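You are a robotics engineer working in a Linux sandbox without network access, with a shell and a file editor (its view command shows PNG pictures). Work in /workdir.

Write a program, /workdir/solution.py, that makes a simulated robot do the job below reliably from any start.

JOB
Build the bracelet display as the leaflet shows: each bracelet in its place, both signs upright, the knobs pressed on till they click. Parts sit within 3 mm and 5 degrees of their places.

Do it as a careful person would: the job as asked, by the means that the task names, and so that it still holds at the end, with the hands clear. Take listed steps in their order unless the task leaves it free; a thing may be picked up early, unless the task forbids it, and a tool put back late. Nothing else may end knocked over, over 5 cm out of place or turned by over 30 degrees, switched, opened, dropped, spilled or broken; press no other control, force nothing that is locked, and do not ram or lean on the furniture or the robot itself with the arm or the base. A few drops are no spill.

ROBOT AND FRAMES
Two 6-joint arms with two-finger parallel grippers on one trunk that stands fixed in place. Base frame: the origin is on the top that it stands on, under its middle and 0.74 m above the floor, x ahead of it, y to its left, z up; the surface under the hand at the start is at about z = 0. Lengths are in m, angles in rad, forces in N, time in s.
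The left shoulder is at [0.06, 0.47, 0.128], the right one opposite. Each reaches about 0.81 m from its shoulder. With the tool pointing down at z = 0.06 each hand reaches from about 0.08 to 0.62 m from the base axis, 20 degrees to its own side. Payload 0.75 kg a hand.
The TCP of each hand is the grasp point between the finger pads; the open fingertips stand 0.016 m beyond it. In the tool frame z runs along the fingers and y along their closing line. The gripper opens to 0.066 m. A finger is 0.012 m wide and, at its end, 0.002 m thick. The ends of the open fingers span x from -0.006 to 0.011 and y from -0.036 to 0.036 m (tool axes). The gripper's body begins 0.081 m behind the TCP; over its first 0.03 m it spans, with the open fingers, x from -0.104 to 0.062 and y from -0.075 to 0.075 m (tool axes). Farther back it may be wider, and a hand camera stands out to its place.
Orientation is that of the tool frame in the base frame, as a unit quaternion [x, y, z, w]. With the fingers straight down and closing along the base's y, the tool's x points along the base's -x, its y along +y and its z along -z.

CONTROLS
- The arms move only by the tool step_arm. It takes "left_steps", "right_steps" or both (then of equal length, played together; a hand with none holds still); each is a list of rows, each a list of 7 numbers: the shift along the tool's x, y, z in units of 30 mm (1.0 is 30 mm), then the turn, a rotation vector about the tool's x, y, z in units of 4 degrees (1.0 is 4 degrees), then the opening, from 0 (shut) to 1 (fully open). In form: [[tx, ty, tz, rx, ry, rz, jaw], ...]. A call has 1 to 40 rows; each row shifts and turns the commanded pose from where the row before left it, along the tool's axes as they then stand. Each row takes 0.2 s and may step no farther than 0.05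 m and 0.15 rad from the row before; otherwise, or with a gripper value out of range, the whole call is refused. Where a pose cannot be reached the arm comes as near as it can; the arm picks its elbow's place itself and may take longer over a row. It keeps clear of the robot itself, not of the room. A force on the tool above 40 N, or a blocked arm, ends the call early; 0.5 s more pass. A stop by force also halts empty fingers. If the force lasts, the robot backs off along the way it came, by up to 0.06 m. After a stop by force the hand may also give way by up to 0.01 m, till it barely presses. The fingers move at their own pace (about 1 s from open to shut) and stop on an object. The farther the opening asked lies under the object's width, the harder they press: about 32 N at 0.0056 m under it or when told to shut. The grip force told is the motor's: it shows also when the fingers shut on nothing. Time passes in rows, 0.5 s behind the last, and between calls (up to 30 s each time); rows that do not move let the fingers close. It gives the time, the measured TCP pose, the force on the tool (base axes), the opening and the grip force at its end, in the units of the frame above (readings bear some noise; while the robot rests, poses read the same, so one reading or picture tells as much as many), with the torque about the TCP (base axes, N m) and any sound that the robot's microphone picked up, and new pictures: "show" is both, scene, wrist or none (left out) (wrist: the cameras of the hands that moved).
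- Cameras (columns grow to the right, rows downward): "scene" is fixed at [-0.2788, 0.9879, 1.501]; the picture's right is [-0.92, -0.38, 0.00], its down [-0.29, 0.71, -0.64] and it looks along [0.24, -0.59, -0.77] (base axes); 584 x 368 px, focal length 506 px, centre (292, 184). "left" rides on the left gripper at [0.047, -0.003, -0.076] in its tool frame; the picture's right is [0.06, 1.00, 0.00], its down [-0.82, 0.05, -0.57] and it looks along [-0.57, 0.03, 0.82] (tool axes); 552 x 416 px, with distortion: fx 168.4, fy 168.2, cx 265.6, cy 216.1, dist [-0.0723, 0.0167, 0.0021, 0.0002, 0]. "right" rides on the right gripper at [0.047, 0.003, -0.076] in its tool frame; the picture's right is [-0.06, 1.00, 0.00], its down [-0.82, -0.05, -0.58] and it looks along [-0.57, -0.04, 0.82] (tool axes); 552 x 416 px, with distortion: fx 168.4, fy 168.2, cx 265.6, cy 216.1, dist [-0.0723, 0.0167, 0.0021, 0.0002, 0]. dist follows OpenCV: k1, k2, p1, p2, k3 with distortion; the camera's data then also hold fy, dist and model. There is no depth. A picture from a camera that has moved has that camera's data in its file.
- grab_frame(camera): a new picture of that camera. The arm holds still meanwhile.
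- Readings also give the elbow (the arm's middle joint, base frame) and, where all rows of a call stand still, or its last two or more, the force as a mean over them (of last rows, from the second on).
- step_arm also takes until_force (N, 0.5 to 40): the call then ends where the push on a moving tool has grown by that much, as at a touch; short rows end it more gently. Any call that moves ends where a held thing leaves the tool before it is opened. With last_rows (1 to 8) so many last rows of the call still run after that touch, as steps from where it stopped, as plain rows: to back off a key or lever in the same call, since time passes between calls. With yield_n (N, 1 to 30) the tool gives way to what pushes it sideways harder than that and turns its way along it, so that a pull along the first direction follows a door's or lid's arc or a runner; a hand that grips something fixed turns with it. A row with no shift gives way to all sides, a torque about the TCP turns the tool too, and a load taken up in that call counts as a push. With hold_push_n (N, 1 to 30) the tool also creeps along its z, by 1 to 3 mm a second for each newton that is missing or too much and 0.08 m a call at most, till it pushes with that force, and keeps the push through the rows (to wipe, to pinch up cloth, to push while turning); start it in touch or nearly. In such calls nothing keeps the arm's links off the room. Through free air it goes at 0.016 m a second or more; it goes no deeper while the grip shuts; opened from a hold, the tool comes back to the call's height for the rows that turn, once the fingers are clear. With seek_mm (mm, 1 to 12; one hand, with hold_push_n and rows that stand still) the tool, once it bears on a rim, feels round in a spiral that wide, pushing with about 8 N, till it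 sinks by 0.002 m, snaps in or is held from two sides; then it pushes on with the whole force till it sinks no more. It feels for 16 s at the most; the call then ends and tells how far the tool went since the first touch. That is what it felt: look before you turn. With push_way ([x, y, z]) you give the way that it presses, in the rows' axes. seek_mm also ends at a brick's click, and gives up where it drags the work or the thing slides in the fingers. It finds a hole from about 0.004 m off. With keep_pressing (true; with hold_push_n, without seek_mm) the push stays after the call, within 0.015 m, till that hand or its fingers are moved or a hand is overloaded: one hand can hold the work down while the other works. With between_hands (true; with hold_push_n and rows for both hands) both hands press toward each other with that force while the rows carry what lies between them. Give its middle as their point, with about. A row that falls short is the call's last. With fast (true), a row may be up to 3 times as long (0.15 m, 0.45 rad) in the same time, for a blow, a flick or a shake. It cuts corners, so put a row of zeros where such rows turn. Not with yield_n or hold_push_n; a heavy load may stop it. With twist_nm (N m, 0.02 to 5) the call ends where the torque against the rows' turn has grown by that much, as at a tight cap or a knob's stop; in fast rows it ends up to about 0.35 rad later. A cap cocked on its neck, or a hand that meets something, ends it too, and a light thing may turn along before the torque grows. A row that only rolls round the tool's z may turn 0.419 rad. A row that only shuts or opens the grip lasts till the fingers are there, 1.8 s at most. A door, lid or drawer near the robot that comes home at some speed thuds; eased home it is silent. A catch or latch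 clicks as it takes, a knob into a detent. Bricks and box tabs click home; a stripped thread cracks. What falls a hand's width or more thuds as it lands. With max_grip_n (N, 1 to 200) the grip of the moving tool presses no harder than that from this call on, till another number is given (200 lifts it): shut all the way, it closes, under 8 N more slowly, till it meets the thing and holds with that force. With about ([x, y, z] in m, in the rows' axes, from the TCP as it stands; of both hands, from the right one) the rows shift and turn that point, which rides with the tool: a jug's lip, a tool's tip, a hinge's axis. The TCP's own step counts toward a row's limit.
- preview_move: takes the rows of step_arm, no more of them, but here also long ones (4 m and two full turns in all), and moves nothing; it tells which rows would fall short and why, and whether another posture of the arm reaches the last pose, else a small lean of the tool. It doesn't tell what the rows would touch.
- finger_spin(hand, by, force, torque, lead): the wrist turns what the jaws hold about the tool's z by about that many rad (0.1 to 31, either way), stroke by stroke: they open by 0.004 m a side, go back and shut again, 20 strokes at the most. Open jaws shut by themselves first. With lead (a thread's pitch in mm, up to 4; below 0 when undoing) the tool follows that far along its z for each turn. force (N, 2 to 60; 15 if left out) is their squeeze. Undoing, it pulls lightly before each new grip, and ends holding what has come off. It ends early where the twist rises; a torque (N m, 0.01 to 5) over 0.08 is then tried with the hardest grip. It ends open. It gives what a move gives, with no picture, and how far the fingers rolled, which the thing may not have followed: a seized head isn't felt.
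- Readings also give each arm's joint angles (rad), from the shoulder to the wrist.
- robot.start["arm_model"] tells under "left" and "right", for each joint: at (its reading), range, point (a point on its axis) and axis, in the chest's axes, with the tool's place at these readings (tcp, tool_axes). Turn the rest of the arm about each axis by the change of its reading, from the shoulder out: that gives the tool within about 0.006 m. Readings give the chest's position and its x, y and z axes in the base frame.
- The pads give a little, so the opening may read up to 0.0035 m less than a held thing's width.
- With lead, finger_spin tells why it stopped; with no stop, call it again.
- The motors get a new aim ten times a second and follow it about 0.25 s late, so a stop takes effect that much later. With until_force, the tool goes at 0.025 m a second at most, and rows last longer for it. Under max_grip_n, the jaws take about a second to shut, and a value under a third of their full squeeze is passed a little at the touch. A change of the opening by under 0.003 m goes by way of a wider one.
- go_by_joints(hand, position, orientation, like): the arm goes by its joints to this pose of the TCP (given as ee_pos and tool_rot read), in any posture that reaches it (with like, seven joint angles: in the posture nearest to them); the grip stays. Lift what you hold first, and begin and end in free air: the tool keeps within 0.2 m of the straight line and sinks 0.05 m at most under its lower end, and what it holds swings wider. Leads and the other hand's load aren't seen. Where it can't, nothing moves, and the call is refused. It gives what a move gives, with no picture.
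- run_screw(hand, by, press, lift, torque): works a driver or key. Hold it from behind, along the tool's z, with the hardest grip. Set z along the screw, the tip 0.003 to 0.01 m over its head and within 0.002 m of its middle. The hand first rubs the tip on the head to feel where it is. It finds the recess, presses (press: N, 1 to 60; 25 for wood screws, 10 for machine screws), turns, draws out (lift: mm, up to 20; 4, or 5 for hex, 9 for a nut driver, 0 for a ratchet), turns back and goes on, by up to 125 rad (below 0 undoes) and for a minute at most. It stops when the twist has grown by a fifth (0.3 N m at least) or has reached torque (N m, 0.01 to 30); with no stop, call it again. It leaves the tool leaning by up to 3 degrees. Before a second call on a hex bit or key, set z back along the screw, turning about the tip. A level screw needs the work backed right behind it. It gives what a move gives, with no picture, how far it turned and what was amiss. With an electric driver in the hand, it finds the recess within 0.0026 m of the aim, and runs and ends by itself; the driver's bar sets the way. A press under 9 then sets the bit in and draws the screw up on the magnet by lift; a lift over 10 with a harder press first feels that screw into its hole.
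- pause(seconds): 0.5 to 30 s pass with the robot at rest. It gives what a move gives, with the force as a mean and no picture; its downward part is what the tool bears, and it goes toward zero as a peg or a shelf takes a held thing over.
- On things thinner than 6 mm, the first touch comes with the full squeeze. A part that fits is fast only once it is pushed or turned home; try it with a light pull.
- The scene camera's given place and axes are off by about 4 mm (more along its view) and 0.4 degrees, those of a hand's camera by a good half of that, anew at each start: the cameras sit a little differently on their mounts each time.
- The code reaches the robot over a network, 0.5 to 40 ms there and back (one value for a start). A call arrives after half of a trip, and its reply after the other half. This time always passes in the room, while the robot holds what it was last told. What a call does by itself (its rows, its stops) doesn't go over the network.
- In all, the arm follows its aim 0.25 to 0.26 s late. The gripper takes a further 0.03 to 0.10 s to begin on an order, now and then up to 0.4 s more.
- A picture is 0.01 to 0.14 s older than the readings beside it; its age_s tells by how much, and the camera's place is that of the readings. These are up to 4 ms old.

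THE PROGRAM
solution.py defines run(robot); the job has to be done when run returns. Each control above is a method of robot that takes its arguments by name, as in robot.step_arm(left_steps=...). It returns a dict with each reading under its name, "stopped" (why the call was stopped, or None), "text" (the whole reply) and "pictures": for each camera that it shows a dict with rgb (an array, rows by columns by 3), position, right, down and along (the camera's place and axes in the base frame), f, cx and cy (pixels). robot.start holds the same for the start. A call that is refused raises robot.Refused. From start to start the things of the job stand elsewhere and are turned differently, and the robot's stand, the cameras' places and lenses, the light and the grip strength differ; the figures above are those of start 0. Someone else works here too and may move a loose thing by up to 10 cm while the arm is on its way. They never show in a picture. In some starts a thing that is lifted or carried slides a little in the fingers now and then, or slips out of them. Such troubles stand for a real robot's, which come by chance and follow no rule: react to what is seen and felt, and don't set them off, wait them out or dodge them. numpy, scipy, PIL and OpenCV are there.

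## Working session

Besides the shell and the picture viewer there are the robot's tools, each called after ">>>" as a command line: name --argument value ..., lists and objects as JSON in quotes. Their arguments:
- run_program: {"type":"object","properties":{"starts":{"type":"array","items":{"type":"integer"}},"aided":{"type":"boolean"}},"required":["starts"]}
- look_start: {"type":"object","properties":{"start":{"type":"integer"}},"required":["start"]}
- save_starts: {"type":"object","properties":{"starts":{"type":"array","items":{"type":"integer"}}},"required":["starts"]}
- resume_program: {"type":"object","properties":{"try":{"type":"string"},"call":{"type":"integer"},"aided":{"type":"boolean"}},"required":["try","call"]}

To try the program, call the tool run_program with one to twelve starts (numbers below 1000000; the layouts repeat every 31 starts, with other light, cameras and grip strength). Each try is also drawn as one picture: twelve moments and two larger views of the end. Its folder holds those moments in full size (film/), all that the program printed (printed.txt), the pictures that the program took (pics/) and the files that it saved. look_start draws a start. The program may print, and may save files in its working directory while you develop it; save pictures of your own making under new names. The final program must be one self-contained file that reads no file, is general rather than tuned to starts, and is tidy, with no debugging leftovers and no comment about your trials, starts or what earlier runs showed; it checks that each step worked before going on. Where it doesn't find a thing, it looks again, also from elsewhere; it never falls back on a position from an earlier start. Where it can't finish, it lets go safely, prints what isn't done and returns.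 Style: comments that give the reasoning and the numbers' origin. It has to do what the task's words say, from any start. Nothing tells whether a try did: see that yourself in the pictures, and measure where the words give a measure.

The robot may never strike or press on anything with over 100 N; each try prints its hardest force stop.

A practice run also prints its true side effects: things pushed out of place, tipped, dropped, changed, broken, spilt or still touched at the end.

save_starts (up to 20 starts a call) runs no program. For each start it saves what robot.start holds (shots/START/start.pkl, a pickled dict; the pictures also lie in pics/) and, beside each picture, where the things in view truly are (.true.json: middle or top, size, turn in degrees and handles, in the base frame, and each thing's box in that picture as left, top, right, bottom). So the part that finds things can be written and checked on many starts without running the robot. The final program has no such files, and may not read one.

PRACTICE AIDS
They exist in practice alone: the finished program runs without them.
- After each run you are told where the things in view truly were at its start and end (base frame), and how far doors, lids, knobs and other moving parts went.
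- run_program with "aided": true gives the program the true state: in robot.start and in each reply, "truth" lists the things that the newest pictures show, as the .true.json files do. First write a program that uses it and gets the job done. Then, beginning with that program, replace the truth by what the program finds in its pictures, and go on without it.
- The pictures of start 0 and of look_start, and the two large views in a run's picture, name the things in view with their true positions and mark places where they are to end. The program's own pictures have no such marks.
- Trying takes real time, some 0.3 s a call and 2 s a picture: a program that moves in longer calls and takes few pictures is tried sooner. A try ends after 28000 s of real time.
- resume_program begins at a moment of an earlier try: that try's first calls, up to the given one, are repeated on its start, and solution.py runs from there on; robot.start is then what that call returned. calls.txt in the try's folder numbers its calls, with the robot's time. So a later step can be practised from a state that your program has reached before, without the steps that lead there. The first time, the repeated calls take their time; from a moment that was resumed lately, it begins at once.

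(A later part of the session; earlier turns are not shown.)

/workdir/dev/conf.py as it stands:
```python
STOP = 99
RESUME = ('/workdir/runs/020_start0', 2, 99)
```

View /workdir/tmp/a.png

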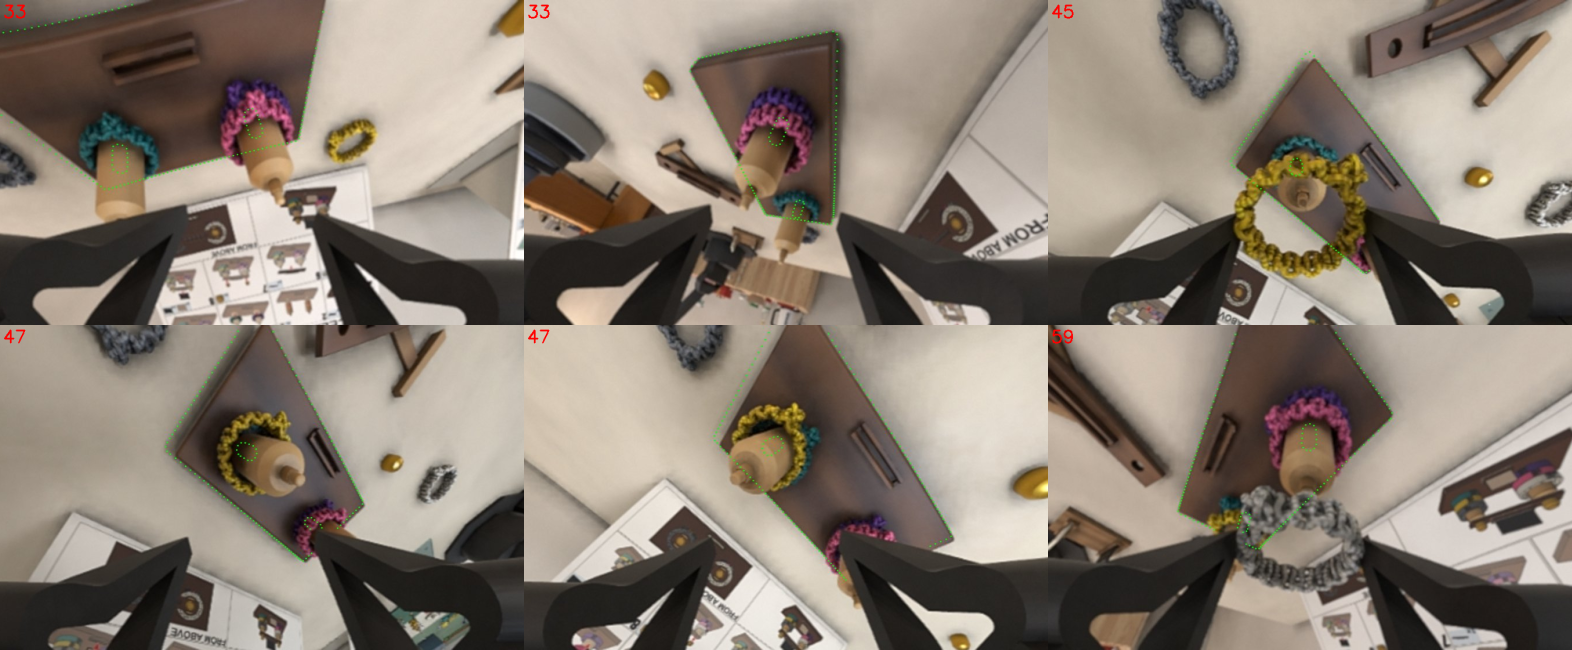

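```bash
cd /workdir && wc -l src/*.py && cat mk.sh show.sh build.py
```

```text
  130 src/10_core.py
  252 src/20_pictures.py
   92 src/22_ringfit.py
  284 src/25_parts.py
  192 src/30_arm.py
   92 src/40_calibration.py
  171 src/50_world.py
  152 src/60_eyes.py
  265 src/70_job.py
 1630 total
#!/bin/bash
# mk.sh [STOP [rundir checkpoint]] : dev build
cd /workdir
echo "STOP = ${1:-99}" > dev/conf.py
if [ -n "$2" ]; then c=$(grep "^CHECKPOINT $3 " $2/out.txt | head -1 | cut -d' ' -f4); echo "RESUME = ('/workdir/$2', $3, $c)" >> dev/conf.py; echo call $c; fi
[ -n "$SKIP" ] && echo "SKIP = $SKIP" >> dev/conf.py
python3 build.py dev/logtail.py dev/main.py dev/conf.py dev/guard.py && python3 -c "import ast;ast.parse(open('solution.py').read())"
#!/bin/bash
# show.sh rundir [from [count]]
cat $1/out.txt | grep -v '^CHECKPOINT\|^ *[~^]*$' | sed 's/  */ /g; s/-0\.0/0/g; s/\.0\([] ]\)/\1/g; s/\[0 0 0\]//g; s/\([[ -]\)0\./\1./g; s/ $//' | awk '/^ /{printf "%s;",$0;next}{printf "\n%s:",$0}' | cut -c1-${W:-900} | tail -n +${2:-1} | head -${3:-60}; echo
import glob,sys
src=''.join(open(f).read() for f in sorted(glob.glob('/workdir/src/*.py')))
open('/workdir/dev/prog.py','w').write(src)
if len(sys.argv)>1:
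    open('/workdir/solution.py','w').write(src+(''.join(open(f).read() for f in sys.argv[1:]) if sys.argv[1]!='final' else ''))
```

```bash
cd /workdir && cat src/10_core.py src/20_pictures.py
```

```text
import itertools

import cv2
import numpy as np
from scipy.optimize import least_squares
from scipy.spatial import cKDTree
from scipy.spatial.transform import Rotation

cv2.setNumThreads(1)
MM = 0.001
DEG = np.pi / 180
UP = np.array([0.0, 0.0, 1.0])


# ------------------------------------------------------------------ poses (4 x 4 matrices)

def unit(v):
    return v / np.maximum(np.linalg.norm(v, axis=-1, keepdims=True), 1e-12)


def wrap(angle):
    return (angle + np.pi) % (2 * np.pi) - np.pi


def turn(axis, angle):
    """Pose(s) turned about x, y or z (axis 0, 1, 2)."""
    angle = np.asarray(angle, float)
    pose = np.zeros(angle.shape + (4, 4))
    i, j = (axis + 1) % 3, (axis + 2) % 3
    pose[..., axis, axis] = pose[..., 3, 3] = 1
    pose[..., i, i] = pose[..., j, j] = np.cos(angle)
    pose[..., j, i] = np.sin(angle)
    pose[..., i, j] = -np.sin(angle)
    return pose


def shift(x=0.0, y=0.0, z=0.0):
    pose = np.tile(np.eye(4), np.broadcast(x, y, z).shape + (1, 1))
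    pose[..., 0, 3], pose[..., 1, 3], pose[..., 2, 3] = x, y, z
    return pose


def inverse(pose):
    return np.linalg.inv(pose)


def apply(pose, points):
    """Points moved by a pose; of several poses, each moves all the points."""
    place = pose[..., :3, 3]
    return points @ np.swapaxes(pose[..., :3, :3], -1, -2) + (place[..., None, :] if np.ndim(points) > 1 and pose.ndim > 2 else place)


def nudged(pose, step):
    """The pose shifted by step[:3] and turned about its own origin by step[3:], in outer axes."""
    out = shift(*np.moveaxis(pose[..., :3, 3] + step[..., :3], -1, 0))
    out[..., :3, :3] = Rotation.from_rotvec(step[..., 3:]).as_matrix() @ pose[..., :3, :3]
    return out


def difference(a, b):
    """The step with which nudged(b, step) is a."""
    turned = Rotation.from_matrix(a[..., :3, :3] @ np.swapaxes(b[..., :3, :3], -1, -2))
    return np.concatenate([a[..., :3, 3] - b[..., :3, 3], turned.as_rotvec()], -1)


def heading(pose):
    return np.arctan2(pose[..., 1, 0], pose[..., 0, 0])


def tilt(pose):
    return np.arccos(np.clip(pose[..., 2, 2], -1, 1))


def flat(x, y, yaw=0.0, z=0.0):
    return shift(x, y, z) @ turn(2, yaw)


def hand_pose(position, yaw=0.0, lean=0.0, roll=0.0):
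    """Fingers down; with a lean they point ahead, towards the yaw, with the camera behind them."""
    return shift(*position) @ turn(2, yaw) @ turn(1, np.pi - lean) @ turn(0, roll)


# ------------------------------------------------------------------ shapes (lists of convex pieces)

def box(x, y, z):
    return np.array([(a, b, c) for a in x for b in y for c in z]) * MM


def lathe(profile, sides=32):
    """A convex body of revolution from (radius, height) pairs in mm."""
    a = np.arange(sides) * 2 * np.pi / sides
    return np.vstack([np.c_[r * np.cos(a), r * np.sin(a), np.full(sides, z)] for r, z in profile]) * MM


def hoop(profile, count=20):
    """A ring with this convex section, cut into convex segments."""
    rim = lathe(profile, count).reshape(len(profile), count, 3)
    return [np.vstack([rim[:, k - 1], rim[:, k]]) for k in range(count)]


def rounded_box(x, y, z, radius):
    ball = unit(np.array([(a, b, c) for a in (0, 1, 2) for b in (0, 1, 2) for c in (0, 1, 2)][1:], float))
    signs = box((-1, 1), (-1, 1), (-1, 1)) / MM
    return np.vstack([corner + (ball - 1) * sign * radius * MM for corner, sign in zip(box(x, y, z), signs)])


# One finger in tool axes (mm), y counted outwards from its tip; triangulated from hand-camera pictures.
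FINGER = [np.array(p) * MM for p in (
    [(-1, 0, 16), (8.5, 0, 16), (9.3, 3, 14), (-1, 3, 14), (20, 6, -38), (20, 26, -38), (-26, 7, -50), (-26, 27, -50)],
    [(x, y, z) for y in (7, 28) for x, z in ((20, -38), (28, -48), (25, -59), (20, -81), (-19, -81), (-22, -59), (-26, -50))])]
# Straight edges of a finger's outline: two ends (mm), and the way to the background.
FINGER_EDGES = [((-1.9, 0.15, 12.5), (-23.6, 6.3, -46.0), (-1, 0, 0)), ((7.5, 0, 16.2), (0, -0.2, 15.6), (0, 0, 1)),
                ((9.3, 2.9, 13.4), (16.05, 17.6, -20.3), (1, 0, 0)), ((-18.4, 7.75, -60.4), (-18.45, 7.75, -66.4), (-1, 0, 0)),
                ((16.95, 7.5, -55.2), (5.95, 7.5, -55.2), (0, 0, 1))]
# Balls (x, y, z, radius) round a finger; and round the rail, the housing on the far side, the camera and the wrist,
# which are the task's figures, split up as the pictures show them.
FINGER_BALLS = np.array([(3.7, 1.5, 12, 4), (3, 4, 3, 6.5), (1.5, 7, -8, 9), (0, 10, -21, 13), (-2, 14, -37, 18), (0, 17, -62, 23)]) * MM
PALM_BALLS = np.array([(x, y, -98, 20) for x in (-12, 12) for y in (-58, -29, 0, 29, 58)] + [(48, 0, -88, 19), (45, 0, -115, 22)]
                      + [(x, 0, z, 32) for x in (-95, -62) for z in (-110, -130)] + [(0, 0, z, 42) for z in (-130, -165, -200)]) * MM
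TIP = np.array([3.7, 0, 16]) * MM      # middle of the fingertips
FULL_OPENING = 66 * MM


def fingers(opening):
    return [(piece + [0, opening / 2, 0]) * [1, side, 1] for side in (-1, 1) for piece in FINGER]


def moved(pose, balls):
    centres = apply(pose, balls[:, :3])
    return np.concatenate([centres, np.broadcast_to(balls[:, 3:], centres.shape[:-1] + (1,))], -1)


# ------------------------------------------------------------------ pictures

WORK_AREA = np.array([[-0.08, -0.60], [0.68, 0.40]])      # the part of the table that the hands can reach


def grid(low, high, cell):
    """Points (rows: y, columns: x) that cover a rectangle of the table."""
    x, y = np.meshgrid(np.arange(low[0], high[0], cell), np.arange(low[1], high[1], cell))
    return np.stack([x, y, 0 * x], -1)


def sample(image, pixels, way=cv2.INTER_LINEAR):
    pixels = pixels.astype(np.float32)
    return cv2.remap(image, pixels[..., 0], pixels[..., 1], way, borderMode=cv2.BORDER_REPLICATE)


class Paint:
    """Ranges of brightness, redness and yellowness (see View.colour); several ranges are alternatives."""

    SOFTNESS = np.float32([0.2, 0.05, 0.06])

    def __init__(self, *ranges, rough=False):
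        self.ranges, self.rough = np.float32(ranges), rough

    def match(self, colour):
        best = 0
        for low, high in self.ranges.transpose(0, 2, 1):
            beyond = (colour - np.clip(colour, low, high)) / self.SOFTNESS
            best = np.maximum(best, np.exp(-0.5 * (beyond ** 2).sum(-1)))
        return best

    def map(self, view):
        """How well each pixel matches. Braided cord is rough: its brightness varies by 4 % or more, the table's by 1 %."""
        colour = view.colour(view.rgb)
        if not self.rough:
            return self.match(colour)
        smooth = cv2.GaussianBlur(colour, (0, 0), 1.5)
        roughness = cv2.GaussianBlur(np.abs(colour - smooth)[..., 0], (0, 0), 1.2)
        return self.match(smooth) * np.clip(roughness / 0.02 - 0.75, 0, 1)


class View:
    """A hand camera's picture, with its lens and its camera's pose (x right, y down, z along the view)."""

    def __init__(self, picture, arm):
        self.rgb = np.asarray(picture["rgb"])
        self.focal = np.array([picture["f"], picture["fy"]])
        self.centre = np.array([picture["cx"], picture["cy"]])
        self.dist = np.array(picture["dist"], float)
        self.arm, self.joints, self.opening = arm, arm.joints.copy(), arm.opening
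        self.update()
        # Most of the work area is bare table: its colour, out of the shadows, tells exposure and colour cast.
        pixels = self.project(grid(*WORK_AREA, 0.015).reshape(-1, 3))
        seen = self.read(self.rgb, pixels[self.shows(pixels)]).astype(np.float32)
        seen = seen[np.argsort(seen.sum(1))][len(seen) // 2:len(seen) * 9 // 10]
        self.white = np.median(seen, axis=0) if len(seen) else np.float32([200, 200, 200])

    def update(self):
        """Take the camera's pose from the arm's calibration, and mask the fingers."""
        self.tool = self.arm.tool(self.joints)
        self.pose = self.tool @ self.arm.mount
        self.hidden = cv2.dilate(self.mask(fingers(self.opening), self.tool), np.ones((5, 5), np.uint8))
        self.hidden[-30:] = 1      # the palm may show along the lower border
        self.covers = {}
        return self

    def colour(self, rgb):
        """Brightness, redness and yellowness: logarithms of the ratios to the table, whose colour is thus (0, 0, 0)."""
        logs = np.log(np.maximum(rgb, 0) / self.white + np.float32(0.05)) - np.float32(0.05)
        return logs @ np.float32([[1 / 3, 1, 0.5], [1 / 3, -1, 0.5], [1 / 3, 0, -1]])

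    def project(self, points):
        p = (points - self.pose[:3, 3]) @ self.pose[:3, :3]
        # Points far outside the picture, or behind the camera, are held at three focal lengths.
        z = np.maximum(p[..., 2], np.hypot(p[..., 0], p[..., 1]) / 3 + 1e-9)
        x, y = p[..., 0] / z, p[..., 1] / z
        r2 = x * x + y * y
        k1, k2, p1, p2, k3 = self.dist
        a = 1 + r2 * (k1 + r2 * (k2 + r2 * k3))
        return np.stack([x * a + 2 * p1 * x * y + p2 * (r2 + 2 * x * x),
                         y * a + 2 * p2 * x * y + p1 * (r2 + 2 * y * y)], -1) * self.focal + self.centre

    def read(self, image, pixels):
        height, width = self.rgb.shape[:2]
        at = np.clip(np.rint(pixels).astype(int), 0, [width - 1, height - 1])
        return image[at[..., 1], at[..., 0]]

    def shows(self, pixels, hidden=None):
        height, width = self.rgb.shape[:2]
        inside = ((pixels >= 3) & (pixels <= [width - 4, height - 4])).all(-1)
        return inside & (self.read(self.hidden if hidden is None else hidden, pixels) == 0)

    def rims(self, pieces, pose, spacing):
        """For each piece, points round its silhouette, so many pixels apart, and the rim's direction there."""
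        eye = apply(inverse(pose), self.pose[:3, 3])
        for piece in pieces:
            rays = unit(piece - eye)
            x, y, z = ahead = unit(rays.sum(0))
            across = np.array([[-z, 0, x], [x * y, -x * x - z * z, y * z]])
            plane = np.float32(rays @ across.T / np.maximum(rays @ ahead, 1e-3)[:, None])
            corners = cv2.convexHull(plane, returnPoints=False)[:, 0]
            if cv2.contourArea(plane[corners], oriented=True) < 0:
                corners = corners[::-1]
            corners = np.append(corners, corners[0])
            arc = np.cumsum(np.append(0, np.linalg.norm(np.diff(rays[corners], axis=0), axis=1) + 1e-9))
            count = max(8, int(arc[-1] * self.focal[0] / spacing))
            at = (np.arange(count) + 0.5) * arc[-1] / count
            edge = np.searchsorted(arc, at) - 1
            along = np.diff(piece[corners], axis=0)[edge]
            points = piece[corners[edge]] + along * ((at - arc[edge]) / np.diff(arc)[edge])[:, None]
            yield apply(pose, points), unit(along) @ pose[:3, :3].T

    def filled(self, rims):
        mask = np.zeros(self.rgb.shape[:2], np.uint8)
        points = np.vstack(rims)
        ends = np.cumsum([len(rim) for rim in rims])[:-1]
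        ahead = (points - self.pose[:3, 3]) @ self.pose[:3, 2] > 0
        for polygon, shown in zip(np.split(np.rint(self.project(points) * 8).astype(np.int32), ends), np.split(ahead, ends)):
            if shown.any():
                cv2.fillPoly(mask, [polygon], 1, shift=3)
        return mask

    def mask(self, pieces, pose):
        return self.filled([points for points, _ in self.rims(pieces, pose, 1.5)])

    def covered(self, others):
        """The pixels that the fingers or these things may take up."""
        for thing in others:
            if self.covers.get(thing, [None])[0] is not thing.pose:
                self.covers[thing] = thing.pose, np.packbits(self.mask(thing.hull(), thing.pose))
        bits = np.bitwise_or.reduce([self.covers[thing][1] for thing in others] + [np.zeros(self.hidden.size // 8, np.uint8)])
        return self.hidden | cv2.dilate(np.unpackbits(bits).reshape(self.hidden.shape), np.ones((5, 5), np.uint8))

    def normals(self, points, along):
        pixels = self.project(points)
        return pixels, unit(self.project(points + 1e-4 * along) - pixels)[:, ::-1] * [1, -1]

    def outline(self, pieces, pose, hidden):
        """Points 3 pixels apart on the outline of all pieces together: in space, in the picture, and the outward normals."""
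        rims, along = zip(*self.rims(pieces, pose, 1))
        points = np.vstack(rims)[::3]
        pixels, normals = self.normals(points, np.vstack(along)[::3])
        keep = self.shows(pixels, hidden)
        if len(pieces) > 1:
            keep &= self.read(self.filled(rims), pixels + 1.8 * normals) == 0
        return points[keep], pixels[keep], normals[keep]

    def edges(self, pixels, normals, reach, paint):
        """Along each normal, the best edge within the reach (pixels) with the paint on its inner side; and how good it is, 0 to 1."""
        steps = np.arange(-reach - 2.5, reach + 2.6, 0.5)
        values = sample(self.rgb.astype(np.float32), pixels[:, None] + steps[:, None] * normals[:, None], cv2.INTER_CUBIC)
        slope = np.linalg.norm(values[:, 6:-2] - values[:, 2:-6], axis=2)      # over 2 pixels: about the blur's width
        peak = (slope[:, 1:-1] >= slope[:, 2:]) & (slope[:, 1:-1] > slope[:, :-2])
        match = paint.match(self.colour(values))
        contrast = slope[:, 1:-1] / (values[:, 5:-5].mean(2) + 0.2 * self.white.mean())
        merit = peak * contrast / (contrast + 0.15) * (0.15 + 0.85 * match[:, 1:-9]) * (1 - 0.75 * match[:, 9:-1])
        steps = steps[5:-5]
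        best = np.argmax(merit * (1 - 0.4 * np.abs(steps) / reach), axis=1)
        rows = np.arange(len(pixels))
        before, at, after = (slope[rows, best + k] for k in range(3))
        offset = steps[best] + np.clip(0.25 * (before - after) / np.minimum(before - 2 * at + after, -1e-6), -0.5, 0.5)
        return pixels + offset[:, None] * normals, merit[rows, best]


class Fit:
    """Moves a shape until its outline lies on the edges in the pictures.

    faces: (pieces, paint) pairs. spread: how far it may shift along and turn about the axes of frame (standard deviations).
    reach: how far off it may be at first, in pixels. others: things that may hide it.
    """

    def __init__(self, faces, pose, views, spread, reach, frame=None, others=()):
        self.faces, self.views, self.first = faces, views, pose
        self.frame = shift(*pose[:3, 3]) if frame is None else frame
        self.hidden = [view.covered(others) for view in views]
        self.step, self.prior = np.zeros(6), np.diag(np.array(spread, float) ** -2)
        self.pose, self.information, self.shown, self.support = pose, self.prior, 0, 0.0
        while reach > 3:
            self.improve(int(reach))
            reach *= 0.6
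        self.improve(3)
        self.improve(2)

    def at(self, step):
        return self.frame @ nudged(np.eye(4), step) @ inverse(self.frame) @ self.first

    def improve(self, reach):
        rows = []
        around = [self.at(self.step + 1e-5 * e) @ inverse(self.pose) for e in np.eye(6)]
        for view, hidden in zip(self.views, self.hidden):
            for pieces, paint in self.faces:
                points, pixels, normals = view.outline(pieces, self.pose, hidden)
                if len(points):
                    found, merit = view.edges(pixels, normals, reach, paint)
                    slopes = ((view.project(apply(np.array(around), points)) - pixels) * normals).sum(-1).T / 1e-5
                    rows.append(np.c_[slopes, ((found - pixels) * normals).sum(1), merit * view.shows(found, hidden)])
        if not rows:
            return
        rows = np.vstack(rows)
        slopes, gaps, trust = rows[:, :6], rows[:, 6], np.clip(rows[:, 7] / 0.4, 0, 1) ** 2
        change = np.zeros(6)
        for scale in np.geomspace(reach / 2, max(0.4, reach / 6), 8):      # far points count less and less
            weights = trust / (1 + ((gaps - slopes @ change) / scale) ** 2) / (1.2 * scale) ** 2
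            self.information = slopes.T @ (weights[:, None] * slopes) + self.prior
            change = np.linalg.solve(self.information, slopes.T @ (weights * gaps) - self.prior @ self.step)
        self.step = self.step + change
        self.pose = self.at(self.step)
        self.shown = len(rows)
        self.support = np.mean((np.abs(gaps - slopes @ change) < 1) * np.sqrt(trust))      # the share of the outline that is borne out

    def doubt(self):
        """The standard deviations that are left, in the order of the spread."""
        return np.sqrt(np.diag(np.linalg.inv(self.information)))


def search(views, paint, stencils, yaws, low, high, others=(), count=3):
    """The best places on the table for a pattern of paint, as (score, pose) pairs.

    stencils: (height, inside, outside); the last two tell of x and y (mm) whether the paint should be there, or should not.
    """
    margin, cell = (0.15, 5 * MM) if len(yaws) > 1 else (0.051, 3 * MM)      # the small things are the round ones
    points = grid(np.subtract(low, margin), np.add(high, margin), cell)
    matches = [paint.map(view) for view in views]
    hidden = [view.covered(others) for view in views]
    layers = []
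    for height, _, _ in stencils:
        total, weight = np.zeros((2, *points.shape[:2]), np.float32)
        for view, match, covered in zip(views, matches, hidden):
            pixels = view.project(points + height * MM * UP)
            nearness = view.shows(pixels, covered) * np.linalg.norm(points - view.pose[:3, 3], axis=-1) ** -6
            total += sample(match, pixels) * nearness
            weight += nearness
        layers.append((total / (weight + 1e-6), np.float32(weight > 0)))
    half = int(margin / cell)
    around = grid([-half, -half], [half + 1, half + 1], 1) * cell / MM
    scores = np.zeros((len(yaws), *points.shape[:2]), np.float32)
    for score, yaw in zip(scores, yaws):
        x, y, _ = np.moveaxis(apply(turn(2, -yaw), around), -1, 0)
        for (_, inside, outside), (layer, seen) in zip(stencils, layers):
            for sign, kernel in ((1, np.float32(inside(x, y))), (-1, np.float32(outside(x, y)))):
                if kernel.any():      # what is out of sight counts for nothing, but two thirds in sight are enough
                    shown = np.maximum(cv2.filter2D(seen, -1, kernel), 0.65 * kernel.sum())
                    score += sign * cv2.filter2D(layer, -1, kernel) / shown / len(stencils)
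    best = np.where(((points[..., :2] >= low) & (points[..., :2] <= high)).all(-1), scores.max(0), -1)
    places = []
    for _ in range(count):
        at = np.unravel_index(best.argmax(), best.shape)
        places.append((float(best[at]), flat(*points[at][:2], yaws[scores[:, at[0], at[1]].argmax()])))
        best[np.linalg.norm(points - points[at], axis=-1) < 0.02] = -1
    return places
```

```bash
cd /workdir && cat src/22_ringfit.py src/25_parts.py
```

```text
RING = hoop([(23, 4), (23, 14), (25, 18), (28.6, 18), (30.7, 14), (30.7, 4), (28.6, 0), (25, 0)])
KNOT_ANGLES = np.arange(0, 360, 1.0) * DEG


def fit_ring(views, pose, others=(), reach=10 * MM):
    """Centre a bracelet in the plane of this pose and turn its x to the knot. Gives the pose, and how clearly ring and knot show.

    A braid has no clean outline, and the white and grey ones differ from the table mostly by their texture. So the look
    of ring and background is learnt on the spot, and the silhouette is moved to where the pixels look most like ring.
    """
    cell = 0.6 * MM
    half = int((0.046 + reach) / cell)
    plane = grid([-half, -half], [half + 1, half + 1], 1) * cell + 9 * MM * UP
    radius = np.hypot(plane[..., 0], plane[..., 1])

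    def blur(image, size):
        return cv2.GaussianBlur(image, (0, 0), size * MM / cell)

    hidden = [view.covered(others) for view in views]
    for reach in (reach, reach / 2, 2 * MM):
        steps = int(reach / cell)
        places, knots, clearness = 0, 0, []
        for view, covered in zip(views, hidden):
            pixels = view.project(apply(pose, plane))
            shown = view.shows(pixels, covered)
            colour = view.colour(sample(view.rgb, pixels))
            texture = np.log(blur(np.abs(blur(colour[..., 0], 0.5) - blur(colour[..., 0], 1.5)), 1.3) + 0.008)
            looks = np.dstack([blur(colour, 0.8), texture])
            ring = sample(view.mask(RING, pose).astype(np.float32), pixels)
            near = blur(ring, 1.5)
            inside, outside = shown & (near > 0.7), shown & (near < 0.1) & (radius < 0.048)
            if min(inside.sum(), outside.sum()) < 500:
                continue
            odds = blur(likelihood(looks, inside) - likelihood(looks, outside), 0.5)
            evidence = np.float32(np.tanh(odds / 2) * shown)
            places = places + cv2.matchTemplate(evidence, ring[steps:-steps, steps:-steps], cv2.TM_CCORR)
            beyond = evidence * (near < 0.3)
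            knots = knots + cv2.filter2D(beyond, -1, np.float32(radius < 5.5 * MM)[half - 10:half + 11, half - 10:half + 11])
            clearness.append((evidence[inside].mean() - evidence[outside].mean()) / 2)
        if not clearness:
            return pose, 0.0, 0.0
        places = cv2.resize(places, None, fx=3, fy=3, interpolation=cv2.INTER_CUBIC)
        row, column = (np.array(np.unravel_index(places.argmax(), places.shape)) - 1) / 3 - steps
        pose = pose @ shift(column * cell, row * cell)
    circle = [half + column, half + row] + 33 * MM / cell * np.c_[np.cos(KNOT_ANGLES), np.sin(KNOT_ANGLES)]
    knots = sample(knots, circle[None])[0] * (cell / MM) ** 2 / len(clearness)
    angle = KNOT_ANGLES[knots.argmax()]
    lead = knots.max() - knots[np.abs(wrap(KNOT_ANGLES - angle)) > 20 * DEG].max()      # mm² more than anywhere else
    weights = np.maximum(knots - knots.max() + 15, 0) * (np.abs(wrap(KNOT_ANGLES - angle)) < 12 * DEG)
    angle += weights @ wrap(KNOT_ANGLES - angle) / weights.sum()
    return pose @ turn(2, angle), float(np.mean(clearness)), float(lead)


def likelihood(looks, among):
    """Log density of each pixel's looks under a heavy-tailed bell that is fitted to the chosen pixels."""
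    chosen = looks[among]
    spread = np.cov(chosen.T) + np.diag([0.05, 0.006, 0.008, 0.1]) ** 2
    gaps = looks - chosen.mean(0)
    return -0.5 * np.log(np.linalg.det(spread)) - 6 * np.log1p(((gaps @ np.linalg.inv(spread)) * gaps).sum(-1) / 8)


class Braid:
    """The pattern of a bracelet in the fingers. Its outline can't tell a slide towards the camera from one across; this can."""

    def __init__(self, view, held):
        around, section = (a.ravel() for a in np.meshgrid(np.arange(0, 360, 2.5) * DEG, np.arange(-45, 226, 18) * DEG))
        outwards, across, up = np.c_[np.cos(around), np.sin(around), 0 * around], np.cos(section)[:, None], np.sin(section)[:, None] * UP
        points, pose = (outwards * (27 + 3.5 * across) + 9 * UP + 8 * up) * MM, view.tool @ held
        facing = (unit(2 * outwards * across + up) * unit(apply(inverse(pose), view.pose[:3, 3]) - points)).sum(1) > 0.5
        self.points = points[facing & view.shows(view.project(apply(pose, points)))]
        self.pattern = self.read(view, held[None])[0]

    def read(self, view, helds):
        """The fine light and shade at the points, for each pose in the tool's axes."""
        bright = view.colour(view.rgb)[..., 0]
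        values = sample(cv2.GaussianBlur(bright, (0, 0), 0.8) - cv2.GaussianBlur(bright, (0, 0), 3),
                        view.project(apply(view.tool @ helds, self.points)))
        return unit(values - values.mean(1, keepdims=True))

    def follow(self, view, held):
        """The pose, slid and swivelled between the pads, in which the pattern shows best; and its correlation."""
        for step, count in ((1.5, 8), (0.5, 3)):      # mm
            x, z = (a.ravel() * step for a in np.meshgrid(*[np.arange(-count, count + 1)] * 2))
            best = []
            for swivel in np.arange(-2, 3) * 3 * step:
                helds = shift(x * MM, 0, z * MM) @ shift(*TIP) @ turn(1, swivel * DEG) @ shift(*-TIP) @ held
                scores = self.read(view, helds) @ self.pattern - 0.002 * (np.hypot(x, z) + abs(swivel))
                best.append((scores.max(), helds[scores.argmax()]))
            score, held = max(best, key=lambda item: item[0])
        return held, score


# ------------------------------------------------------------------ the parts (mm; measured in pictures)

WALNUT = Paint([(-1.7, -0.55), (0.07, 0.45), (-0.08, 0.4)])
BEECH = Paint([(-0.9, -0.1), (0.12, 0.35), (0.25, 0.6)])
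BRASS = Paint([(-1.3, -0.2), (0.12, 0.3), (0.65, 1.5)])
BLACK = Paint([(-3, -1.0), (-0.15, 0.1), (-0.3, 0.1)])
CREAM = Paint([(-0.8, 0.4), (0.0, 0.15), (0.02, 0.25)])
TABLE = Paint([(-0.5, 0.5), (-0.06, 0.06), (-0.12, 0.1)])
CORDS = {"purple": Paint([(-1.8, -0.5), (0.12, 0.4), (-0.8, -0.33)]), "teal": Paint([(-1.8, -0.6), (-1.1, -0.35), (-0.7, -0.2)]),
         "pink": Paint([(-1.3, -0.2), (0.45, 0.9), (-0.12, 0.06)]), "yellow": Paint([(-1.5, -0.4), (0.05, 0.2), (0.6, 1.5)]),
         "grey": Paint([(-1.2, -0.6), (-0.09, 0), (-0.2, -0.03)], rough=True),
         "white": Paint([(-0.4, 0.1), (-0.06, 0.02), (-0.1, 0.02)], rough=True)}


def rectangle(length, width, band=0, middle=0):
    """A stencil's area: a rectangle, or a band round it."""
    def area(x, y):
        beyond = np.maximum(np.abs(x - middle) - length / 2, np.abs(y) - width / 2)
        return (beyond > 0) & (beyond < band) if band else beyond < 0
    return area


def annuli(*bounds):
    return lambda x, y: np.any([(np.hypot(x, y) >= inner) & (np.hypot(x, y) < outer) for inner, outer in bounds], axis=0)


class Solid:
    """A block or a round post to keep clear of, as it stands in its thing's axes."""

    def __init__(self, low, high, length=0, width=0, radius=0, x=0, y=0, lean=0):
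        self.pose = turn(1, lean) @ shift(x * MM, y * MM, (low + high) / 2 * MM)
        self.half, self.radius = np.array([length, width, high - low]) / 2 * MM, radius * MM
        ends = (low - high) / 2, (high - low) / 2
        self.hull = apply(self.pose, lathe([(radius, z) for z in ends], 12) if radius else
                          box((-length / 2, length / 2), (-width / 2, width / 2), ends))

    def distance(self, pose, points):
        beyond = np.abs(apply(inverse(pose @ self.pose), points)) - self.half
        x, y, z = beyond[..., 0], beyond[..., 1], beyond[..., 2]
        side = np.hypot(np.maximum(x, 0), np.maximum(y, 0)) + np.minimum(np.maximum(x, y), 0) - self.radius
        return np.hypot(np.maximum(side, 0), np.maximum(z, 0)) + np.minimum(np.maximum(side, z), 0)

    def balls(self):
        """Balls (x, y, z, radius) that fill it, well enough."""
        half = self.half + [self.radius, self.radius, 0]
        radius = max(half.min(), 6 * MM)
        axes = [np.linspace(-reach, reach, int(np.ceil(1.3 * reach / radius)) + 1) for reach in np.maximum(half - radius, 0)]
        centres = apply(self.pose, np.array(list(itertools.product(*axes))))
        return np.c_[centres, np.full(len(centres), radius)]


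# Spreads for Fit: a thing that is where it should be; one that lies flat somewhere near; one that may lie anyhow.
SNUG = [1.5 * MM, 1.5 * MM, 0.5 * MM, 0.003, 0.003, 0.02]
LEVEL = [10 * MM, 10 * MM, 0.7 * MM, 0.004, 0.004, 0.15]
LOOSE = [10 * MM] * 3 + [0.15] * 3


def plainest(fits):
    """Of fits with more and more freedom, a freer one counts only if it explains clearly more of the outline."""
    return max(fits, key=lambda fit: fit.support - 0.07 * fits.index(fit))


class Thing:
    """Something on the table. Its origin is the middle of its underside; its pose is None while it is not known."""

    yaws = [0.0]       # at which its stencils are tried
    spread = LEVEL
    enough = 0.5       # the least support with which it counts as seen

    def __init__(self, name):
        self.name, self.pose, self.mounted = name, None, False
        self.last_seen = None      # where to begin looking for it

    def hull(self):
        return [solid.hull for solid in self.solids]

    def guesses(self, pose):
        """The ways it may lie where the stencils have found it."""
        return [pose]

    def measure(self, views, pose, others, reach, spreads=None):
        """The pose within the reach (m) that fits the pictures best, and its support."""
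        distance = min(np.linalg.norm(view.pose[:3, 3] - pose[:3, 3]) for view in views)
        reach = min(16, reach * views[0].focal[0] / distance)
        fit = plainest([Fit(self.faces, pose, views, spread, reach, others=others) for spread in spreads or [self.spread]])
        return fit.pose, fit.support * min(1, fit.shown / 15)

    def lose(self):
        if self.pose is not None:
            self.pose, self.last_seen = None, self.pose[:3, 3] * [1, 1, 0]


class Base(Thing):
    """x points to its back; the price slot is at its front."""

    PEGS = [shift(14 * MM, side * 62 * MM, 22 * MM) for side in (1, -1)]      # left and right, as seen from the front
    paint = WALNUT
    faces = [([rounded_box((-60, 60), (-115, 115), (1.2, 20.9), 3.5)], WALNUT)] + [
        ([apply(peg, lathe([(6, -1), (6, 20.8), (4.5, 22.8)], 16))], BEECH) for peg in PEGS]
    stencils, yaws = [(15, rectangle(112, 222), rectangle(130, 240, 20))], np.arange(0, 180, 6) * DEG
    solids = [Solid(0, 22, 120, 230), Solid(0, 31, 14, 59, x=-44.5)] + [Solid(0, 44, radius=6, x=14, y=y) for y in (62, -62)]

    def guesses(self, pose):
        return [pose, pose @ turn(2, np.pi)]


class Leaflet(Thing):
    """The tent card, which leans back. Its origin lies under its dark print of the display from above."""

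    LEAN = 26 * DEG
    paint = WALNUT
    faces = [([apply(turn(1, LEAN), box((0, 0.1), (-65.5, 65.5), (13, 81)))], WALNUT)]
    stencils = [(z, rectangle(6, 125, middle=0.49 * z), lambda x, y, z=z: (np.abs(x - 0.49 * z) < 4) & (np.abs(np.abs(y) - 80) < 10))
                for z in (18, 30, 67)] + [(z, lambda x, y: x > np.inf, rectangle(6, 125, middle=0.49 * z)) for z in (3, 82)]
    yaws = np.arange(-30, 31, 6) * DEG
    solids = [Solid(0, 297, 60, 420, x=30, y=103, lean=LEAN), Solid(0, 150, 100, 420, x=143, y=103)]


class Holder(Thing):
    """The stand in which the two signs come, 30 mm to either side of its middle."""

    SLOTS = {"header sign": shift(0, 30 * MM, 10 * MM), "price sign": shift(0, -30 * MM, 10 * MM)}
    paint = Paint([(-1.3, -0.4), (0.08, 0.3), (0.05, 0.4)])
    faces = [([box((-42, 42), (-45, 45), (0, 7))], paint), ([box((-35, 35), (28.5, 31.5), (10, 60))], BLACK)]
    stencils, yaws = [(7, rectangle(78, 84), rectangle(92, 98, 15))], np.arange(0, 180, 10) * DEG
    solids = [Solid(0, 19, 84, 90)]

    def guesses(self, pose):
        return [pose @ turn(2, k * np.pi / 2) for k in range(4)]


YAWS = np.arange(24) * 15 * DEG
LEANS = np.arange(-36, 49, 12) * DEG


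class Grip:
    """A way to hold a part (mm), at each of the YAWS and LEANS: the height of the fingertips, the width between them, and
    how far they open. within: how far the hand's yaw may be from the given one, or its opposite. lean: the best, and the
    scale. aside: off the part's middle, along the closing line. back: the open fingers go down and up this far behind."""

    def __init__(self, height, width, opening, yaw=0, within=90, lean=(0, 35), aside=0, back=0):
        self.height, self.width, self.opening, self.back = height * MM, width * MM, opening * MM, back * MM
        self.grasps, self.approaches = (flat(0, 0, YAWS[:, None], self.height) @ shift(-behind, aside * MM)
                                        @ turn(1, np.pi - LEANS) @ shift(*-TIP) for behind in (0, self.back))
        askew = np.abs(wrap(2 * (YAWS[:, None] - yaw * DEG))) / 2 / DEG
        self.dislike = np.where(askew < within + 1, ((LEANS / DEG - lean[0]) / lean[1]) ** 2, np.inf)


class Part(Thing):
    """A thing that is to be mounted. place: its pose in the base's axes. depth: how far it goes down into or over what takes it.
    catches: the heights over its place at which it may catch on the way down."""

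    turns = range(24)      # by which steps of 15 degrees it may be turned in its place
    slots = None           # if it can't stand on the table: where on the base it may be set down on its way

    def __init__(self, name, place, depth, catches):
        super().__init__(name)
        self.place, self.depth, self.catches = place, depth * MM, np.array(catches) * MM
        self.taken_from, self.times_fitted = None, 0
        self.failed = []      # the grasps with which something went wrong

    def rise(self, grip):
        """How far the hand rises from the grasp: till the fingertips are 25 mm over the part, and till it is off its seat."""
        return max(np.vstack(self.hull())[:, 2].max() + 25 * MM - grip.height, (self.pose[2, 3] > 15 * MM) * (self.depth + 20 * MM))

    def misplacement(self, base):
        """How far it is from its place, as a share of the task's 3 mm and 5 degrees."""
        off, ways = inverse(base @ self.place) @ self.pose, len(self.turns)
        askew = wrap(heading(off) * ways) / ways if ways < len(YAWS) else 0
        return max(np.linalg.norm(off[:3, 3]) / (3 * MM), np.hypot(tilt(off), askew) / (5 * DEG))

    def measure_held(self, view, held):
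        """Its pose in the tool's axes, and the support. It can slide and swivel between the pads, but hardly leave their plane."""
        fit = plainest([Fit(self.faces, view.tool @ held, [view], [play * MM, 0.4 * MM, play * MM, 0.01, 0.025 * play, 0.01], reach,
                            view.tool @ shift(*TIP)) for play, reach in ((0.7, 8), (4, 16))])
        return inverse(view.tool) @ fit.pose, fit.support


class Roll(Part):
    grips = [Grip(50, 36, 58, lean=(24, 24))]      # leaning, the camera sees past it to the peg
    paint = BEECH
    faces = [([lathe([(18, 0), (18, 69), (12.3, 76)]), lathe([(4.9, 76), (4.9, 86.3)], 16),
               lathe([(3.4, 86), (3.4, 95), (1.5, 97)], 16)], BEECH)]
    stencils = [(z, annuli((0, 15)), annuli((24, 36))) for z in (10, 35, 60)]
    solids = [Solid(0, 75, radius=18), Solid(0, 97, radius=5)]

    def hull(self):
        return self.faces[0][0]

    def __init__(self, peg):
        super().__init__("display roll", peg, 22, [22])


class Bracelet(Part):
    """x points to its knot."""

    # From outside, where the open fingers barely pass, and not on the knot; or, to get it out of a corner, by its cord.
    grips = [Grip(4, 62, 66, within=45, back=22)] + [Grip(4, 8, 26, within=60, aside=aside) for aside in (27, -27)]
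    turns = [0]
    stencils = [(9, annuli((24, 30)), annuli((0, 14), (40, 48)))]
    solids = [Solid(0, 18, radius=32), Solid(3, 15, radius=6, x=33)]

    def __init__(self, colour, peg, layer, knot):
        low = 18 * layer
        super().__init__(colour + " bracelet", peg @ flat(0, 0, (180 + knot) * DEG, low * MM), 97 - low, [65 - low])
        self.paint, self.braid = CORDS[colour], None
        self.faces = [(RING, self.paint)]

    def measure(self, views, pose, others, reach, spreads=None):
        pose, clearness, self.knot_shown = fit_ring(views, pose, others, reach)
        circle = apply(pose, lathe([(27, 9), (27, 15)], 60))
        matches = [view.read(self.paint.map(view), pixels[view.shows(pixels, view.covered(others))])
                   for view in views for pixels in [view.project(circle)]]
        return pose, clearness * np.mean(np.concatenate(matches + [[0]]))

    def measure_held(self, view, held):
        if self.braid is None:      # the first picture is taken before it is lifted
            self.braid = Braid(view, held)
            return held, 1.0
        return self.braid.follow(view, held)


class Bar(Part):
    """x runs along it. It is held by the rails on its top, so that the fingers stay clear of whatever it lies on."""

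    PLACE, SLOT = (flat(14 * MM, 0, np.pi / 2, z * MM) for z in (100, 110))
    grips, turns = [Grip(12, 13, 30, within=0, lean=(0, 17))], [0, 12]
    paint = WALNUT
    faces = [([box((-82.5, 82.5), y, (0, 7.7)) for y in ((-14.1, -6), (6, 14.1))] + [box((-39, 39), (-6.7, 6.7), (7, 18.7))]
              + [box(x, (-7, 7), (0, 7.7)) for x in ((-82.5, -68), (-56, 56), (68, 82.5))]
              + [piece + [x * MM, 0, 0] for x in (-62, 62) for piece in hoop([(5.5, 0), (5.5, 7.7), (9, 7.7), (9, 0)], 10)], WALNUT)]
    stencils, yaws = [(12, rectangle(156, 22), rectangle(175, 40, 12))], np.arange(0, 180, 4) * DEG
    solids = [Solid(0, 8, 165, 28.4), Solid(0, 19, 78, 13.4)]
    spread = LOOSE

    def __init__(self):
        super().__init__("top bar", self.PLACE, 19, [19, 9])      # on the pins' tips, and on their steps

    def guesses(self, pose):
        """It may lie flat, or lean on its rest along its length or across."""
        return [pose @ shift(z=7 * MM) @ turn(0, roll * DEG) @ turn(1, pitch * DEG)
                for roll, pitch in ((0, 0), (0, 10), (0, -10), (30, 0), (-30, 0))]


class Knob(Part):
    grips = [Grip(4, 22, 40)]
    paint = BRASS
    faces = [([lathe([(11, 0), (11, 14), (9, 18), (6.3, 21)])], BRASS)]
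    stencils = [(10, annuli((0, 9)), annuli((17, 26)))]
    solids = [Solid(0, 21, radius=11)]

    def __init__(self, peg):
        super().__init__("brass knob", peg @ shift(z=88 * MM), 9, [10])
        self.clicked = False

    def misplacement(self, base):
        """Its click tells better than a picture whether it is on."""
        return 0.0 if self.clicked else np.inf


class Sign(Part):
    """It stands upright, with x along its width. Both of its sides are printed. It is held by its edges, if the fingers
    open that far, or by its faces."""

    turns = [0, 12]
    spread = [3 * MM, 3 * MM, 0.7 * MM, 0.005, 0.005, 0.05]

    def __init__(self, name, place, length, height, paint, slots):
        super().__init__(name, place, 9, [7])
        self.paint, self.slots = paint, slots
        self.grips = [Grip(height - 20, length, length + 12, 90, 0)] * (length < 53) + [Grip(height - 18, 3, 18, within=0)]
        self.faces = [([box((-length / 2, length / 2), (-1.5, 1.5), (0, height))], paint)]
        self.solids = [Solid(0, height, length, 3)]


def parts_in_order():
    """The leaflet's steps 2 to 8. Its knots point to the front, turned by so many degrees to the right."""
    left, right = Base.PEGS
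    return [Roll(left), Roll(right), Bracelet("purple", left, 0, 25), Bracelet("teal", right, 0, -25), Bracelet("pink", left, 1, 0),
            Bracelet("yellow", right, 1, 0), Bracelet("white", left, 2, -25), Bracelet("grey", right, 2, 25), Bar(), Knob(left), Knob(right),
            Sign("price sign", flat(-44.5 * MM, 0, np.pi / 2, 22 * MM), 50, 40, CREAM, [Bar.SLOT]),
            Sign("header sign", Bar.SLOT, 70, 50, BLACK, [])]
```

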